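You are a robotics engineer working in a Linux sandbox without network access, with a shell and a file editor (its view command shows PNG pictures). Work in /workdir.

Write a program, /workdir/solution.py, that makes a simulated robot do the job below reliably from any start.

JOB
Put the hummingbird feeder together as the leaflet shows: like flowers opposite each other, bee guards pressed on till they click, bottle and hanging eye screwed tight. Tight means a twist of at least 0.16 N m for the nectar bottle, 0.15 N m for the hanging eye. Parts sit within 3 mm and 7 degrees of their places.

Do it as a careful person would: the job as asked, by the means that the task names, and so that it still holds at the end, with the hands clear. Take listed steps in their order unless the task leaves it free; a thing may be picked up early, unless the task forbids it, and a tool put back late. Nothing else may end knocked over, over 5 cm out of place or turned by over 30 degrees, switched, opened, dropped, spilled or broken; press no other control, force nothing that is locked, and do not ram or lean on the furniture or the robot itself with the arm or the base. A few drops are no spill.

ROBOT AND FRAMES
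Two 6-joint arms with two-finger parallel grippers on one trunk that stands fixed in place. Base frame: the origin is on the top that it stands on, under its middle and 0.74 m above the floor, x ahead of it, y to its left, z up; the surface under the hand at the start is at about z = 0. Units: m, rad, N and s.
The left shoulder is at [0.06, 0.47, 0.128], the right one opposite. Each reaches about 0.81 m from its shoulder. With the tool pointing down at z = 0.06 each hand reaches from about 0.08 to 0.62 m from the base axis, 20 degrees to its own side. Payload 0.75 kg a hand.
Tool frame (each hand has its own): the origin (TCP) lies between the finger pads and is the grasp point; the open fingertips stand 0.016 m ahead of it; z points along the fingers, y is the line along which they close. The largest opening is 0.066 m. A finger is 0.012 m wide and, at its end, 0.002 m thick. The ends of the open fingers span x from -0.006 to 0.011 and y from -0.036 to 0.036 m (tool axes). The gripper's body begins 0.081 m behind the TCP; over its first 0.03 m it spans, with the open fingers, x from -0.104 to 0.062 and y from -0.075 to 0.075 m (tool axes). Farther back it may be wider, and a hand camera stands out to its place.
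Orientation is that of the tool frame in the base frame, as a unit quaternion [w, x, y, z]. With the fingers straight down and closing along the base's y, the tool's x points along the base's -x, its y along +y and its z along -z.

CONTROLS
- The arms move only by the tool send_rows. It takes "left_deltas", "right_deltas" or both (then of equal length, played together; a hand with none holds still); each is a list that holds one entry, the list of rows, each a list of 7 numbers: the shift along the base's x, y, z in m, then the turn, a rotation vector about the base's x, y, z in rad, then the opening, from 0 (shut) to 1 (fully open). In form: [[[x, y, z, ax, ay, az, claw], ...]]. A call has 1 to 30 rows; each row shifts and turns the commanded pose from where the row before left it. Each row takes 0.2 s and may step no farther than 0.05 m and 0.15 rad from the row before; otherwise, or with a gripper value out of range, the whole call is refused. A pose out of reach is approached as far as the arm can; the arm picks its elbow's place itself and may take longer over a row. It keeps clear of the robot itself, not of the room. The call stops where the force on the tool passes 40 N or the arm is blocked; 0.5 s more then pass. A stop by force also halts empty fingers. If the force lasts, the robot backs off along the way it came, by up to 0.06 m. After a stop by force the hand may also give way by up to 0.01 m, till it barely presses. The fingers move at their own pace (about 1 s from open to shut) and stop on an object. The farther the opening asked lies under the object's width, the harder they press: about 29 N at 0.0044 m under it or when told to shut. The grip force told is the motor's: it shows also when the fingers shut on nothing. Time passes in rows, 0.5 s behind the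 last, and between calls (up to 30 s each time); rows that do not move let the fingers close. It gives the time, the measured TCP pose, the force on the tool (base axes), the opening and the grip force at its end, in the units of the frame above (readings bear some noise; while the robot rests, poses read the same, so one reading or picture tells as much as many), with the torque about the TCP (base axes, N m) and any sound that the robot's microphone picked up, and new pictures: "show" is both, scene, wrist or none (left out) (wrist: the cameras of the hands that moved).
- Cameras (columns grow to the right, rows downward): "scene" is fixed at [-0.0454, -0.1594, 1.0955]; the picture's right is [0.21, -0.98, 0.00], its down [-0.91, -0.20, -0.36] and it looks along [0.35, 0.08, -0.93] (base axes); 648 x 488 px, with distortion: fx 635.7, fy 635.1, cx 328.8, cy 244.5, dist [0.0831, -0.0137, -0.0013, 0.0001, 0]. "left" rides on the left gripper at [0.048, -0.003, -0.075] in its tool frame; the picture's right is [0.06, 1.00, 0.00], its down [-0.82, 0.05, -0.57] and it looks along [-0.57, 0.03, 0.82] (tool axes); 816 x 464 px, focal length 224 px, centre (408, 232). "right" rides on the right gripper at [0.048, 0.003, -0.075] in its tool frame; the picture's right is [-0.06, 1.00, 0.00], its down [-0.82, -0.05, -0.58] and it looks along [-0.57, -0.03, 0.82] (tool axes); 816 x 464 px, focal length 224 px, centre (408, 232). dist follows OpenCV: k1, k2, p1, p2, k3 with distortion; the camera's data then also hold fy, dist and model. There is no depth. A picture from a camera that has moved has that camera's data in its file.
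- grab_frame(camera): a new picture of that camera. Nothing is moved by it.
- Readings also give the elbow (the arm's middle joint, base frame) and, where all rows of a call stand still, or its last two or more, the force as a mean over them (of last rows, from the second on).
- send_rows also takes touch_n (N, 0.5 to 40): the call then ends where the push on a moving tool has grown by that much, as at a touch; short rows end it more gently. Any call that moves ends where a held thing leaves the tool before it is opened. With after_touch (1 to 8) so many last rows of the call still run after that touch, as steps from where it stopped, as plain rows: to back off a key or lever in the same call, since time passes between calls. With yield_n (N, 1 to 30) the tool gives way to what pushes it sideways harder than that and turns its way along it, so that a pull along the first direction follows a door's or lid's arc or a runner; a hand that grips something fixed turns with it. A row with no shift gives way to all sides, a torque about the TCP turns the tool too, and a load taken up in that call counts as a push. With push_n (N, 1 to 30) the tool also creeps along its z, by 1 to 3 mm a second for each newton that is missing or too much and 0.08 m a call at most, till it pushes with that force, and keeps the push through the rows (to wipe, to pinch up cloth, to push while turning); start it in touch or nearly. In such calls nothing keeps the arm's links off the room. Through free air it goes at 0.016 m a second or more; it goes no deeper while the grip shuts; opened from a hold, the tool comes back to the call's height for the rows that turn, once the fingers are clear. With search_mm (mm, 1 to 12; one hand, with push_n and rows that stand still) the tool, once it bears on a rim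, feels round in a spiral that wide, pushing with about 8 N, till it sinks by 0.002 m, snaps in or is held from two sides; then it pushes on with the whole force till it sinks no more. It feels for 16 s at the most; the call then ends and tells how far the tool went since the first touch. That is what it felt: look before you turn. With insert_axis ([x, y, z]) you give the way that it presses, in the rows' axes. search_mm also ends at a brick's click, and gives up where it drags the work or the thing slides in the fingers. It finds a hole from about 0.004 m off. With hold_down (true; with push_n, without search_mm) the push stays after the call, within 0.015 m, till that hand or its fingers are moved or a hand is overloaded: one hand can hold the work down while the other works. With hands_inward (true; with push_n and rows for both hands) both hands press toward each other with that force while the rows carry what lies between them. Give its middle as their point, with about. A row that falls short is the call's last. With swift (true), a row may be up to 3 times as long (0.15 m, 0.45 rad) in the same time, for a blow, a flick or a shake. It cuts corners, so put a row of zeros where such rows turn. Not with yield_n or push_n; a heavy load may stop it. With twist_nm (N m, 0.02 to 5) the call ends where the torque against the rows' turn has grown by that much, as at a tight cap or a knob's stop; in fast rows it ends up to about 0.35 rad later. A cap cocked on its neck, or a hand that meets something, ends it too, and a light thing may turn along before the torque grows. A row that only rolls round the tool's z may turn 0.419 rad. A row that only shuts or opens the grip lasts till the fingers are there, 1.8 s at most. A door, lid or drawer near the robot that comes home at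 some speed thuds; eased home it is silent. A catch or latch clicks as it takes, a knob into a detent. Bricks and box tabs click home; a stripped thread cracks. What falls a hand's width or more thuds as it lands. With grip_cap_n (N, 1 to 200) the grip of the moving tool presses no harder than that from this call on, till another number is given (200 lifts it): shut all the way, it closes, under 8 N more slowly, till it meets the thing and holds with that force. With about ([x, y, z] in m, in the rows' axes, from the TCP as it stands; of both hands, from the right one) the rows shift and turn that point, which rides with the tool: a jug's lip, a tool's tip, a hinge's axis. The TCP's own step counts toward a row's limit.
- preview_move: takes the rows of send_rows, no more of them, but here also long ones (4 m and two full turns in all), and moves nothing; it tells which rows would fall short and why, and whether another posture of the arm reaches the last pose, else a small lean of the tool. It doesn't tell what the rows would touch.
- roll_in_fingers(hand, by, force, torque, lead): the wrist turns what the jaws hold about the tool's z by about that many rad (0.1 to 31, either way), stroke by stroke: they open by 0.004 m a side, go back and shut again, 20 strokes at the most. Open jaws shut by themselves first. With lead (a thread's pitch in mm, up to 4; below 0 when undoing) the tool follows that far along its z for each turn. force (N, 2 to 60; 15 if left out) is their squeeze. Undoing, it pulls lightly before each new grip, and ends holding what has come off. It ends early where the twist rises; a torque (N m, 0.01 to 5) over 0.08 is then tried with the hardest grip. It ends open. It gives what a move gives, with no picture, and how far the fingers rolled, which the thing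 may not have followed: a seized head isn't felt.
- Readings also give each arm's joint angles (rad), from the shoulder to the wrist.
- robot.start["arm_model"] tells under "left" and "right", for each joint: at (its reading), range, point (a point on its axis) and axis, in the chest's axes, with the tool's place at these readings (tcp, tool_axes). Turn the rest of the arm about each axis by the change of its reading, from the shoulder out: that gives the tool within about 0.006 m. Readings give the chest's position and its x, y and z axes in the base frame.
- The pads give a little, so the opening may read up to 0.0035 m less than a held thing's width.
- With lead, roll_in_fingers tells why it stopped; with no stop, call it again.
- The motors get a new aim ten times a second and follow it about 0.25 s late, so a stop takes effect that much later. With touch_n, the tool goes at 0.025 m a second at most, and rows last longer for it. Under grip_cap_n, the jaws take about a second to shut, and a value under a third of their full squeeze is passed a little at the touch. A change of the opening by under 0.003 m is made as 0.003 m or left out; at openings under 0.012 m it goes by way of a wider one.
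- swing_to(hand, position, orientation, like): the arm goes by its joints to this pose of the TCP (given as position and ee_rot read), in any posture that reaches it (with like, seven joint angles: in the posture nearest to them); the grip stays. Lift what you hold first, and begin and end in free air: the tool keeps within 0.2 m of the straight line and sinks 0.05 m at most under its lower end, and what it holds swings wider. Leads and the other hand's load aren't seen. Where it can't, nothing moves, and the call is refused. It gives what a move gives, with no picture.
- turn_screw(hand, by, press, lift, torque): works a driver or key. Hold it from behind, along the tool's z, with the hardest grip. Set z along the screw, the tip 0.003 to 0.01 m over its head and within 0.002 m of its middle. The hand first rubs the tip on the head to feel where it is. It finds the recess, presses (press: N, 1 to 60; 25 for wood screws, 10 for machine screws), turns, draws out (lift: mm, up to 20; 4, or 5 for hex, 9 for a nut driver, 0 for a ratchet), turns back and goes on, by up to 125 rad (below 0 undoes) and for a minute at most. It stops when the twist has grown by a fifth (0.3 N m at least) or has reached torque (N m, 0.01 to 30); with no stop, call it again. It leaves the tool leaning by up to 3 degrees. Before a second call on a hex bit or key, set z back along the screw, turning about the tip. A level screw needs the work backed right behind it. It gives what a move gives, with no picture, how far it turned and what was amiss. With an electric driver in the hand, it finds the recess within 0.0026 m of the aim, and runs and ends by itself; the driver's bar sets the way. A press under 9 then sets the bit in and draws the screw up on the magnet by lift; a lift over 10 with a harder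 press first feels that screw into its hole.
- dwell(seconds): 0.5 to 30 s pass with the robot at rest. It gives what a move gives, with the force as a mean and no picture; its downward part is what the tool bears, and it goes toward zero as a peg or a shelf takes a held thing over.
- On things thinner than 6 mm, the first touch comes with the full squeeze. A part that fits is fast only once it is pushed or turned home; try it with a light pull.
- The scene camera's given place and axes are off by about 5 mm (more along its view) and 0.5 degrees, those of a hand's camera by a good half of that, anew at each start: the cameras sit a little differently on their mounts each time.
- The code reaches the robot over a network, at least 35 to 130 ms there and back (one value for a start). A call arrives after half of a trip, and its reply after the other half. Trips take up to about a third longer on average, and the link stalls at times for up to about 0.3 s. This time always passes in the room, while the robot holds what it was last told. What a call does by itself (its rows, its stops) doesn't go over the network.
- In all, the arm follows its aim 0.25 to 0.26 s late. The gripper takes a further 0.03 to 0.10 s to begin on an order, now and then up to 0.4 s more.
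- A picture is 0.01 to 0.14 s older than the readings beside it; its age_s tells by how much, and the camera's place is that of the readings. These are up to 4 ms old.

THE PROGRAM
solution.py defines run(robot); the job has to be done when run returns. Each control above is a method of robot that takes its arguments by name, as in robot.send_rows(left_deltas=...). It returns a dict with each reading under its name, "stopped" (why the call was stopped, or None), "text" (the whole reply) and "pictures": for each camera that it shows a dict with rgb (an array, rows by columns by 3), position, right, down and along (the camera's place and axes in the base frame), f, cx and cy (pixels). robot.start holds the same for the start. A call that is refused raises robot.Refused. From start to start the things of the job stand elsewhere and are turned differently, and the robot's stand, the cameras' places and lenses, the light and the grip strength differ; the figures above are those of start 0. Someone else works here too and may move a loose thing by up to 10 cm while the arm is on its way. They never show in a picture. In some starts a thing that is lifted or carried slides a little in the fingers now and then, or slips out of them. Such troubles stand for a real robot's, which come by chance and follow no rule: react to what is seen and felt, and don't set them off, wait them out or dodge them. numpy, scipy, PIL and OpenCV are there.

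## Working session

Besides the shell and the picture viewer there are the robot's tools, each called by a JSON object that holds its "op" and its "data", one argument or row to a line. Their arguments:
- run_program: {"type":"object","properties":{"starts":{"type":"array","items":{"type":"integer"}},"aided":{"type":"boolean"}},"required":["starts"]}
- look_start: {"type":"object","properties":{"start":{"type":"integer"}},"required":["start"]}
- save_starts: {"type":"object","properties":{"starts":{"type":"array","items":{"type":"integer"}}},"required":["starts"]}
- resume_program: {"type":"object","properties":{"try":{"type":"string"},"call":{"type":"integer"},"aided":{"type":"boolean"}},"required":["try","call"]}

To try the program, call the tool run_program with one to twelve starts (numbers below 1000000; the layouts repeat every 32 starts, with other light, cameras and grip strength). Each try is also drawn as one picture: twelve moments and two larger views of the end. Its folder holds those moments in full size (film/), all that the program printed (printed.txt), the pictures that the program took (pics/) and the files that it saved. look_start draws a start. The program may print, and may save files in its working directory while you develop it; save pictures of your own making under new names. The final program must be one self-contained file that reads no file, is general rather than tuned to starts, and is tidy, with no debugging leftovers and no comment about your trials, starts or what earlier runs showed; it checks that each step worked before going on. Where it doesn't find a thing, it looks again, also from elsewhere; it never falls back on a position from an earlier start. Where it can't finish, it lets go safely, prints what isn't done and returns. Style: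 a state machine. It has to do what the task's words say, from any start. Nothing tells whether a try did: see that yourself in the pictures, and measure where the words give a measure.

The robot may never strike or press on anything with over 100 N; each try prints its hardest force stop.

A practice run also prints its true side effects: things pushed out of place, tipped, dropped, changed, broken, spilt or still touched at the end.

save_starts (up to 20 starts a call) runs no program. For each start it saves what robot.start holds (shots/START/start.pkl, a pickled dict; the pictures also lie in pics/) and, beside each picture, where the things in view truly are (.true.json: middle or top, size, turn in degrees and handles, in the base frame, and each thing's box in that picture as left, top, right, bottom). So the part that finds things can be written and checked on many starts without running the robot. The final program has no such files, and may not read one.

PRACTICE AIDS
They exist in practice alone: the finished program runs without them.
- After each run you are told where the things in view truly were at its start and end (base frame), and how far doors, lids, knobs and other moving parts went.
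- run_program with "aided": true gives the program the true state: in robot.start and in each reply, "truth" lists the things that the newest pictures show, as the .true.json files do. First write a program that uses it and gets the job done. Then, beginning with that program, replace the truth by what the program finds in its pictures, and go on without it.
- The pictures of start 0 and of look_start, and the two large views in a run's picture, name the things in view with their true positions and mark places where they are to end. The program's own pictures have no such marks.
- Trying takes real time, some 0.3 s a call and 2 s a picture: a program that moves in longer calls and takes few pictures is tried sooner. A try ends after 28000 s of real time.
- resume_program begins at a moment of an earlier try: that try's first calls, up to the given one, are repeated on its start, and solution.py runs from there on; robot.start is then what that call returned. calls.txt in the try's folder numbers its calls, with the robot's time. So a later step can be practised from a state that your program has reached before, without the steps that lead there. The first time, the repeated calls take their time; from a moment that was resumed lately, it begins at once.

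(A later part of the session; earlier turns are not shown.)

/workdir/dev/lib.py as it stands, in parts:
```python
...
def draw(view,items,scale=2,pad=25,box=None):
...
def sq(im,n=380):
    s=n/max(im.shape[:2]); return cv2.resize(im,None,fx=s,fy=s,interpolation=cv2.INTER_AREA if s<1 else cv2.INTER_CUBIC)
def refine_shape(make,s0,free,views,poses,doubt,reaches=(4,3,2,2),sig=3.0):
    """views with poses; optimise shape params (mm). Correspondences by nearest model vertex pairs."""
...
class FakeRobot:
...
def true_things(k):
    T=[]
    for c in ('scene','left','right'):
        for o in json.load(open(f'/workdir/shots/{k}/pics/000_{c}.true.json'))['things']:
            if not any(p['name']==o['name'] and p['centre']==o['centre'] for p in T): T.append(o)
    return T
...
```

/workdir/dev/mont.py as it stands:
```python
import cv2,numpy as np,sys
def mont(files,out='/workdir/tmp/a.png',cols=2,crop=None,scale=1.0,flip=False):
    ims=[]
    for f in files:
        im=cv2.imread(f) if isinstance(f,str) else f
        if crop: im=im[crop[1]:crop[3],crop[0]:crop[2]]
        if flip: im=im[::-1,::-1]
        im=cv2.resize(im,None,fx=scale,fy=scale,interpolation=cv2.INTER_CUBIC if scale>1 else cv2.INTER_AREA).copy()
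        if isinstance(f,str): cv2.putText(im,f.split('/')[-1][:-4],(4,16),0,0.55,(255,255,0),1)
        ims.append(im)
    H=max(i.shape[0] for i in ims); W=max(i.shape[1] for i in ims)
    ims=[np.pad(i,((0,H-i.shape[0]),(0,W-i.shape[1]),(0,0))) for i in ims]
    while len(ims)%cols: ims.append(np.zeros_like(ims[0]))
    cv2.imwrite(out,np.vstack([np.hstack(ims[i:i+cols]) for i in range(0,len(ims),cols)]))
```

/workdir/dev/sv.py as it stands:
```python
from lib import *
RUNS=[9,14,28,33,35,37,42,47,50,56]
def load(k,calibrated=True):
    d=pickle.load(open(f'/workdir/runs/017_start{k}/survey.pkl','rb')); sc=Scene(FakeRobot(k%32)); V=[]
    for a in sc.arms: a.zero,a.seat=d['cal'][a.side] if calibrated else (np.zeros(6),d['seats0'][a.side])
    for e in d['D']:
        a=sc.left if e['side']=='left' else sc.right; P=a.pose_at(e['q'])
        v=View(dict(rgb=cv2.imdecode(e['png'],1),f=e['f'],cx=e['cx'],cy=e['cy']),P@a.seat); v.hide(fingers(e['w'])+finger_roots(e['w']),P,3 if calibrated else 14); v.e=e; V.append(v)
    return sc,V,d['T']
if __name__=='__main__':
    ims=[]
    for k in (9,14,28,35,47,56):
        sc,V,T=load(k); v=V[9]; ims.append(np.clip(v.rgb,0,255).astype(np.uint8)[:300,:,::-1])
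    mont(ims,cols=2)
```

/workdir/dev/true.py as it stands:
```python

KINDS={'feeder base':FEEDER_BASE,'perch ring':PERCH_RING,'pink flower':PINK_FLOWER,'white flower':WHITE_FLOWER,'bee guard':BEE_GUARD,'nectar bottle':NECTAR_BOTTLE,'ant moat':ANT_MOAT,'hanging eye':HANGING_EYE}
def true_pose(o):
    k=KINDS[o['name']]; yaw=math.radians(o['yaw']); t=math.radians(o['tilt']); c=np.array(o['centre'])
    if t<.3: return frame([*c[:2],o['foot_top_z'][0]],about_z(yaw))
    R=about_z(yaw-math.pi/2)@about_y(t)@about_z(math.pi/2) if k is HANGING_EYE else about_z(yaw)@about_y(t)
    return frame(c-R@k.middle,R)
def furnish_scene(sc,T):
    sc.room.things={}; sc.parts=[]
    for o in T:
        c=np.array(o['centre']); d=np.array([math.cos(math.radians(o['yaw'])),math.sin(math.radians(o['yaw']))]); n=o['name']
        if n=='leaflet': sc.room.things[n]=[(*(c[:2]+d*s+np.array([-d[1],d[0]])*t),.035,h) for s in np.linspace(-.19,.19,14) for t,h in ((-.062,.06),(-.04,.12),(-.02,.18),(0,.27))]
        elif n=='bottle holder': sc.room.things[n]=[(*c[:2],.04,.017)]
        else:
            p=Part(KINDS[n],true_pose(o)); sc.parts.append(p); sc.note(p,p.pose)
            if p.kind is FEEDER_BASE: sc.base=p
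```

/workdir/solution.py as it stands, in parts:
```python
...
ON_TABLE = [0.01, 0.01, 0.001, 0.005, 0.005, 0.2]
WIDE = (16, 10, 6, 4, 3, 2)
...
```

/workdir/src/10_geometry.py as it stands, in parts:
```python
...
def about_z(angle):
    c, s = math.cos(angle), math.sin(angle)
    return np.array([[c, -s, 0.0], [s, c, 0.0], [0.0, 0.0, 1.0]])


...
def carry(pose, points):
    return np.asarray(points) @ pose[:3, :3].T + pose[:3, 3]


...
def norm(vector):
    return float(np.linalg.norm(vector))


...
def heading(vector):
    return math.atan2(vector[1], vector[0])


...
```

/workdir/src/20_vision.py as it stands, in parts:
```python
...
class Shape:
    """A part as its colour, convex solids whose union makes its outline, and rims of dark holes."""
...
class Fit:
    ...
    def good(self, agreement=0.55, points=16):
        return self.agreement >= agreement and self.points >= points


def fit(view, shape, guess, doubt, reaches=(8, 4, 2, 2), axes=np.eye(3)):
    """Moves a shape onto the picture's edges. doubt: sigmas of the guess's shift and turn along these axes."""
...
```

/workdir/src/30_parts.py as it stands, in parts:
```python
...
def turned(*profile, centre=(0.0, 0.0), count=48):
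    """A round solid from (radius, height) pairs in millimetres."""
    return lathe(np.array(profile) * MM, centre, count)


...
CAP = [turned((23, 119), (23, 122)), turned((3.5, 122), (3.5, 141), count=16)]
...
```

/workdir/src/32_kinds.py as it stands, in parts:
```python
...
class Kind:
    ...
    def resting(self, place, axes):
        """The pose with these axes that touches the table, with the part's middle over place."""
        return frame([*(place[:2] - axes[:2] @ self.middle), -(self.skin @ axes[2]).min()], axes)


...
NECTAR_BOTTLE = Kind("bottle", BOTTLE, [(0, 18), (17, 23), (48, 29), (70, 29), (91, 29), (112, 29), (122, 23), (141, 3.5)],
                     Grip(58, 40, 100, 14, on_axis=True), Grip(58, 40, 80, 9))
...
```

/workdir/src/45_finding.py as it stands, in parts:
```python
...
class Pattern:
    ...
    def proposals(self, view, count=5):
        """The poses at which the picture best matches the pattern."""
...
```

View /workdir/tmp/a.png

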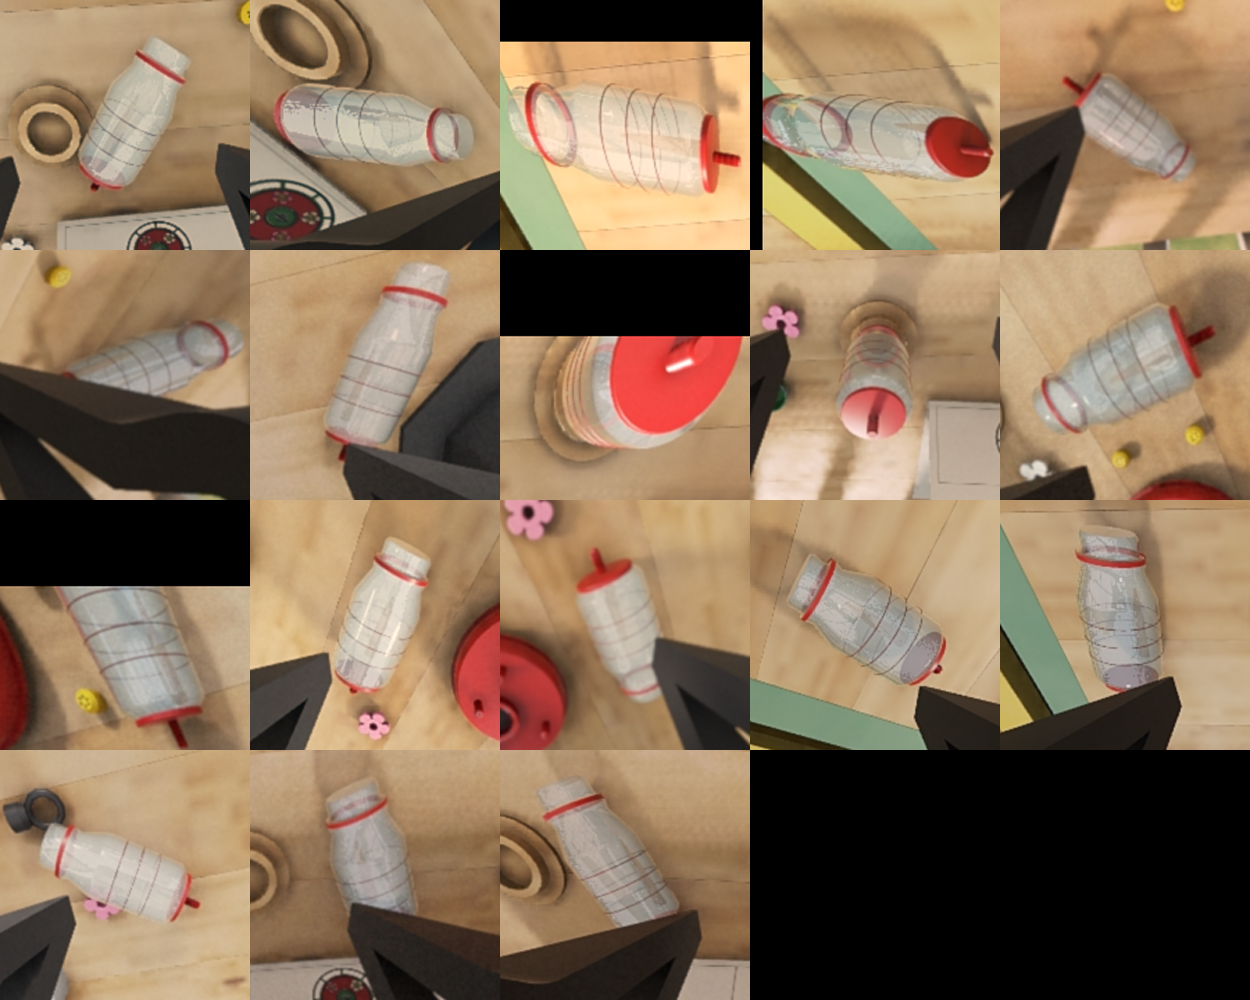

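```bash
cd /workdir/dev && cat > b2.py <<'E'
from sv import *
import lib
_l=lib.likeness
def likeness(c,rgb):
    if c=='glass': return np.maximum(_l('white',rgb),_l('red',rgb))
    return _l(c,rgb)
lib.likeness=likeness
def make(s):
    return Shape('glass',[turned((s['rn'],s['z0']),(s['rn'],15),count=24),turned((22.8,14.7),(22.8,17.4),count=24),turned((s['r1'],17.4),(s['r1'],s['z1']),count=24),
      turned((s['r1'],s['z1']),(s['r2'],s['z2']),(s['r'],s['z3']),(s['r'],s['z4']),(s['r5'],119),count=24)]+CAP)
s0=dict(rn=18,z0=0,r1=21,z1=28,r2=26,z2=40,r=29,z3=50,z4=112,r5=24)
sh=make(s0); VV=[];PP=[]; ims=[]
pat=[p for p in PATTERNS if p.kind is NECTAR_BOTTLE][0]
for k in RUNS:
    sc,V,T=load(k); o=[o for o in T if o['name']=='nectar bottle'][0]; c=np.array(o['centre']); out=[]
    for i,v in enumerate(V):
        for pose in pat.proposals(v):
            fs=[fit(v,sh,g,ON_TABLE,WIDE) for g in (pose,NECTAR_BOTTLE.resting(carry(pose,NECTAR_BOTTLE.middle),about_z(math.pi)@pose[:3,:3]))]
            fs.sort(key=lambda f:-f.agreement); f=fs[0]; m=carry(f.pose,NECTAR_BOTTLE.middle); d=m[:2]-c[:2]
            if norm(d)<.03:
                out.append('%d:%.2f/%.2f/%d(%.0f,%.0f,%.0f)'%(i,f.agreement,fs[1].agreement,f.points,*d*1000,np.degrees(heading(f.pose[:3,2]))))
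                if f.good(.45,100): VV.append(v);PP.append(f.pose)
            elif f.good(.3): out.append('X%.2f/%d'%(f.agreement,f.points))
    print(k,' '.join(out))
s=refine_shape(make,s0,list(s0),VV,PP,[.005,.005,.0003,.002,.002,.1])
mont([sq(draw(v,[(make(s),p)]),300) for v,p in list(zip(VV,PP))[:12]],cols=4)
E
python3 b2.py
```

```text
9 X0.31/98 X0.42/53 X0.60/42 X0.47/47 2:0.40/0.06/25(-16,-18,-57) 3:0.52/0.47/91(16,-10,-28) 3:0.52/0.37/109(2,-3,-30) 4:0.55/0.53/40(-13,9,140) X0.56/34 X0.43/58 7:0.77/0.40/186(3,5,-32) X0.41/51 X0.48/48 X0.33/84 8:0.58/0.52/26(21,13,-70) X0.33/84 X0.32/56 9:0.94/0.43/127(1,2,-32) X0.31/98 10:0.78/0.51/154(3,0,-31) 10:0.70/0.35/152(3,1,-30) X0.62/24 X0.41/46 17:0.77/0.61/62(1,-4,-30) X0.31/78 X0.49/45 X0.59/63 24:0.42/0.38/172(15,-8,-32) 24:0.53/0.27/189(2,0,-31) X0.48/126
14 X0.50/64 X0.39/59 X0.49/35 X0.35/65 X0.30/83 X0.34/67 X0.38/61 6:0.81/0.35/93(11,2,79) X0.45/67 X0.32/146 7:0.36/0.26/180(10,4,78) X0.33/114 X0.57/46 X0.32/75 8:0.41/0.33/34(18,-3,-117) X0.32/133 9:0.54/0.48/170(11,3,81) X0.31/97 X0.40/57 X0.41/34 X0.52/33 X0.36/112 X0.36/59 X0.30/86
28 X0.39/41 X0.32/112 X0.31/70 X0.38/61 X0.37/57 X0.54/50 X0.36/74 X0.49/65 X0.34/118 X0.37/70 X0.57/83 X0.32/79 X0.33/76 7:0.50/0.42/105(2,2,-139) X0.58/38 7:0.43/0.21/103(24,14,31) X0.46/28 X0.38/82 8:0.89/0.64/63(4,3,-140) X0.41/86 X0.38/48 X0.33/87 X0.59/44 X0.32/68 X0.35/60 X0.33/69 X0.32/72 X0.50/24 X0.50/28 X0.34/73 X0.31/101 X0.49/74 X0.67/39 X0.41/44 X0.33/89 X0.31/121
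33 X0.83/29 X0.40/85 6:0.73/0.42/60(-3,-0,155) X0.41/32 X0.50/44 8:0.66/0.19/64(-1,-4,158) X0.30/73 11:0.60/0.30/131(-3,-2,156) X0.67/24 X0.38/69 X0.39/38
35 X0.46/61 X0.53/36 X0.38/86 X0.30/86 X0.40/60 X0.33/54 X0.48/64 X0.37/81 X0.49/76 X0.39/102 X0.64/53 X0.57/40 X0.31/64 X0.34/113 X0.34/122 X0.44/57 X0.38/80 X0.42/85 X0.34/58 X0.34/83 X0.41/73 X0.36/84 X0.34/154 X0.47/36 X0.32/57 X0.65/20 X0.32/98 X0.39/135 20:0.14/0.12/149(23,-11,5) X0.35/66 X0.32/63 X0.46/74 X0.35/85 X0.44/75 25:0.33/0.29/72(26,-1,-138) X0.40/109
37 X0.45/56 X0.42/57 X0.39/54 X0.59/41 X0.43/49 X0.32/65 2:0.66/0.27/194(4,0,179) X0.34/86 3:0.69/0.42/86(1,0,180) 3:0.25/0.20/106(13,-23,-148) 4:0.65/0.37/99(3,-1,179) X0.45/38 4:0.45/0.23/99(23,-6,-14) 5:0.61/0.20/163(5,-2,178) X0.86/29 8:0.49/0.30/168(-1,-2,-179) X0.37/82 X0.31/112 9:0.62/0.28/68(-1,-2,180) X0.37/116 10:0.49/0.29/156(1,1,-178) X0.33/98 11:0.53/0.35/118(-0,-5,178) X0.47/36 X0.59/39 13:0.39/0.28/107(11,-5,177) 13:0.08/0.04/190(3,15,-124) 15:0.39/0.22/64(3,-9,-168) X0.30/125 16:0.45/0.38/110(4,-0,178) X0.35/91 X0.31/101 X0.53/68 20:0.75/0.21/64(1,-2,178) 24:0.29/0.23/68(-3,-6,-170) X0.39/89 X0.30/90 25:0.43/0.39/110(-0,3,177) 26:0.61/0.25/61(2,1,171) 27:0.51/0.38/139(3,-5,-180)
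42 X0.36/134 X0.40/65 X0.31/67 X0.35/60 X0.39/64 2:0.56/0.43/90(-2,16,101) 2:0.44/0.42/90(0,-24,90) X0.32/75 X0.31/85 4:0.58/0.39/112(1,-6,-90) X0.42/67 4:0.50/0.33/123(2,2,-89) 5:0.63/0.32/138(2,-4,-89) 5:0.57/0.42/138(2,-3,-90) X0.43/35 X0.47/59 X0.34/71 X0.34/83 X0.45/22 X0.38/37 8:0.05/0.05/99(8,2,-7) X0.50/48 X0.36/83 X0.38/69 10:0.59/0.44/90(-1,20,100) X0.49/45 X0.31/52 11:0.66/0.35/131(3,1,-90) X0.51/37 X0.50/46 12:0.64/0.33/110(2,-4,-89) X0.36/80 13:0.63/0.31/144(1,-5,-89) 13:0.63/0.35/145(1,-5,-89) X0.36/94 15:0.60/0.05/88(6,-3,-95) 17:0.62/0.46/154(-2,-3,-89) X0.71/42 18:0.41/0.10/81(16,14,114) 19:0.62/0.38/183(2,-3,-87) X0.31/122 22:0.72/0.40/137(3,2,-87) 23:0.31/0.19/74(10,15,106) 24:0.43/0.31/174(1,3,-89) X0.45/89 25:0.77/0.30/161(-0,3,-88) 27:0.43/0.34/192(2,3,-90)
47 X0.40/104 X0.32/94 X0.45/111 X0.39/61 X0.38/55 X0.35/66 X0.36/72 X0.33/72 X0.32/84 X0.34/76 X0.34/91 6:0.56/0.40/135(2,-5,-12) 6:0.52/0.33/128(1,-5,-13) 7:0.61/0.29/80(-3,-6,-7) X0.39/66 X0.67/51 X0.30/53 8:0.51/0.44/105(7,-2,-8) X0.37/62 X0.31/70 X0.44/64 8:0.50/0.32/108(4,-2,-8) 9:0.71/0.22/136(-0,-7,-9) X0.37/97 X0.31/105 X0.63/43 X0.65/34 X0.31/106 X0.45/60 X0.37/73 X0.58/72
50 X0.43/60 X0.48/52 X0.47/62 X0.30/80 X0.53/47 X0.32/53 X0.34/71 X0.31/74 X0.59/22 X0.50/28 X0.49/67 X0.34/90 X0.45/60 10:0.14/0.14/83(-5,26,2) X0.36/139 11:0.87/0.38/128(-1,-0,-125) X0.35/63 22:0.20/0.11/117(13,16,43) X0.42/66
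56 X0.36/100 1:0.52/0.38/120(-4,-6,24) X0.46/61 X0.42/55 X0.39/54 X0.53/51 2:0.33/0.29/30(-17,-11,66) 3:0.59/0.31/91(13,-1,20) 7:0.28/0.27/198(3,-4,18) X0.53/53 X0.52/60 X0.35/48 8:0.32/0.14/37(-17,-5,-160) 9:0.57/0.37/91(6,-3,17) 9:0.60/0.29/90(6,-4,18) X0.34/97 X0.38/84 X0.31/98 X0.43/89 X0.59/27 X0.33/55 15:0.40/0.34/43(1,-11,-166) 16:0.29/0.19/170(17,-16,5) 16:0.20/0.15/144(-21,-2,-91) X0.33/108 19:0.13/0.11/62(-7,-10,-163) 25:0.37/0.30/60(16,-3,17)
{'rn': '17.83+-0.08', 'z0': '0.55+-0.09', 'r1': '20.75+-0.09', 'z1': '26.33+-0.31', 'r2': '25.59+-0.41', 'z2': '39.97+-1.25', 'r': '27.46+-0.04', 'z3': '47.27+-0.44', 'z4': '113.34+-0.21', 'r5': '22.57+-1.00'}
```

View /workdir/tmp/a.png

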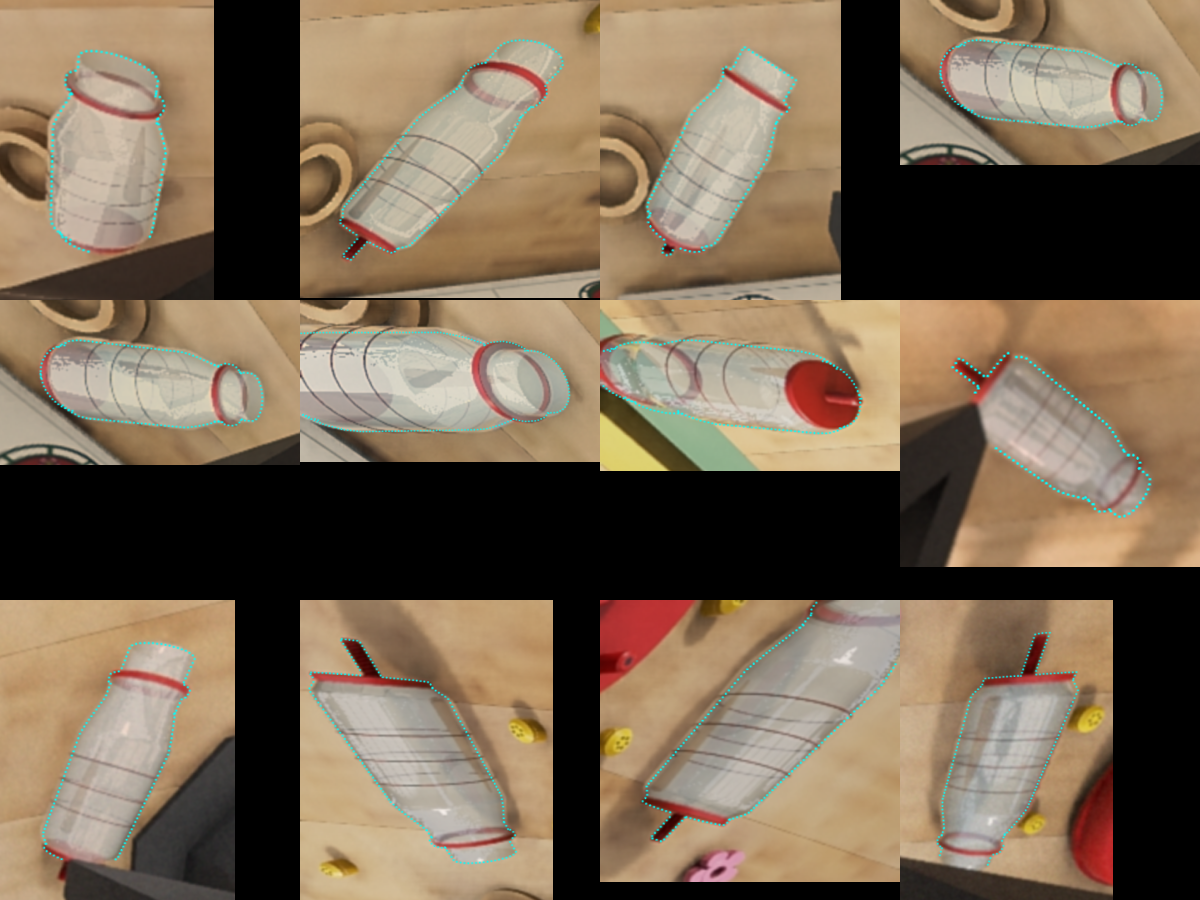

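```bash
cd /workdir && grep -h -m2 -i "heard" runs/01[0-4]*/texts.txt | sort | uniq -c | head; python3 - <<'E'
import sys; sys.path.insert(0,'dev')
from lib import *
print(list(FakeRobot(0).start.keys()))
L=[]
for k in range(32):
    o=[o for o in true_things(k) if o['name']=='leaflet']
    if o: L.append([*o[0]['centre'][:2],o[0]['yaw']])
L=np.array(L); print(L.min(0),L.max(0),len(L))
print([o for o in true_things(0) if o['name'] in('leaflet','bottle holder','hanging eye')])
E
tail -c 1500 runs/016_start7/printed.txt; grep -A22 -m1 "twist_nm" runs/016_start7/texts.txt | cut -c1-200 | head -24
```

```text
      1 heard: snap
['stopped', 'text', 't', 'left_position', 'left_ee_rot', 'left_wrist_force', 'left_ft_torque', 'left_gripper_width', 'left_grip_force', 'left_joint angles', 'left_elbow', 'right_position', 'right_ee_rot', 'right_wrist_force', 'right_ft_torque', 'right_gripper_width', 'right_grip_force', 'right_joint angles', 'right_elbow', 'chest position', 'chest axes', 'pictures', 'arm_model']
[  0.569  -0.065 -96.   ] [  0.636   0.082 -86.   ] 22
[{'name': 'hanging eye', 'centre': [0.362, 0.102, 0.008], 'size': [0.036, 0.023, 0.048], 'yaw': -105.0, 'tilt': 104, 'foot_top_z': [-0.009, 0.025], 'box': [230, 210, 251, 236]}, {'name': 'bottle holder', 'centre': [0.435, -0.19, 0.009], 'size': [0.08, 0.08, 0.017], 'yaw': -90.0, 'tilt': 0, 'foot_top_z': [0.0, 0.017], 'box': [380, 200, 422, 240]}, {'name': 'leaflet', 'centre': [0.629, 0.007, 0.133], 'size': [0.42, 0.193, 0.265], 'yaw': -89.0, 'tilt': 0, 'foot_top_z': [0.0, 0.265], 'box': [201, -3, 454, 172]}]
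Traceback (most recent call last):
  File "solution.py", line 1143, in run
    eye=sc.loose(HANGING_EYE)[0]; m=h.righting(eye); log('plan',m.arm.side,m.score,m.goal[:2,3],m.goal[2,2]); h.set_down(m); log('stood',tp(sc,eye),mm(eye.pose[:3,3]))
                                                                ^^^^^
AttributeError: 'NoneType' object has no attribute 'arm'
#60 send_rows {'right_deltas': 20, 'twist_nm': 0.1} t: 106.7
left_position: [0.2478, 0.4213, 0.251]
left_ee_rot: [0.015, 0.001, 1.0, -0.005]
left_wrist_force: [0.0, 0.2, 0.5]
left_ft_torque: [0.01, 0.0, 0.0]
left_gripper_width: 0.066
left_grip_force: 0.0
left_joint angles: [0.25, -0.562, 0.0, 2.009, 0.003, 1.665, 0.248]
left_elbow: [-0.0459, 0.4971, 0.414]
right_position: [0.1845, -0.0205, 0.1477]
right_ee_rot: [-0.008, 0.681, 0.732, -0.012]
right_wrist_force: [0.9, 8.5, 9.9]
right_ft_torque: [-0.21, -0.22, 0.05]
right_gripper_width: 0.0558
right_grip_force: 28.1
right_joint angles: [1.29, 0.398, 0.0, 1.288, 0.026, 1.47, 2.784]
right_elbow: [0.108, -0.3059, 0.381]
right joints allow a turn about the tool's z of: [0.175, -5.76]
chest position: [-0.0, -0.0001, 0.1279]
chest axes: [[1.0, 0.0, 0.0], [0.0, 1.0, 0.0], [0.0, 0.0, 1.0]]
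#61 send_rows {'right_deltas': 1} t: 107.5
left_position: [0.2478, 0.4213, 0.251]
left_ee_rot: [0.015, 0.001, 1.0, -0.005]
```

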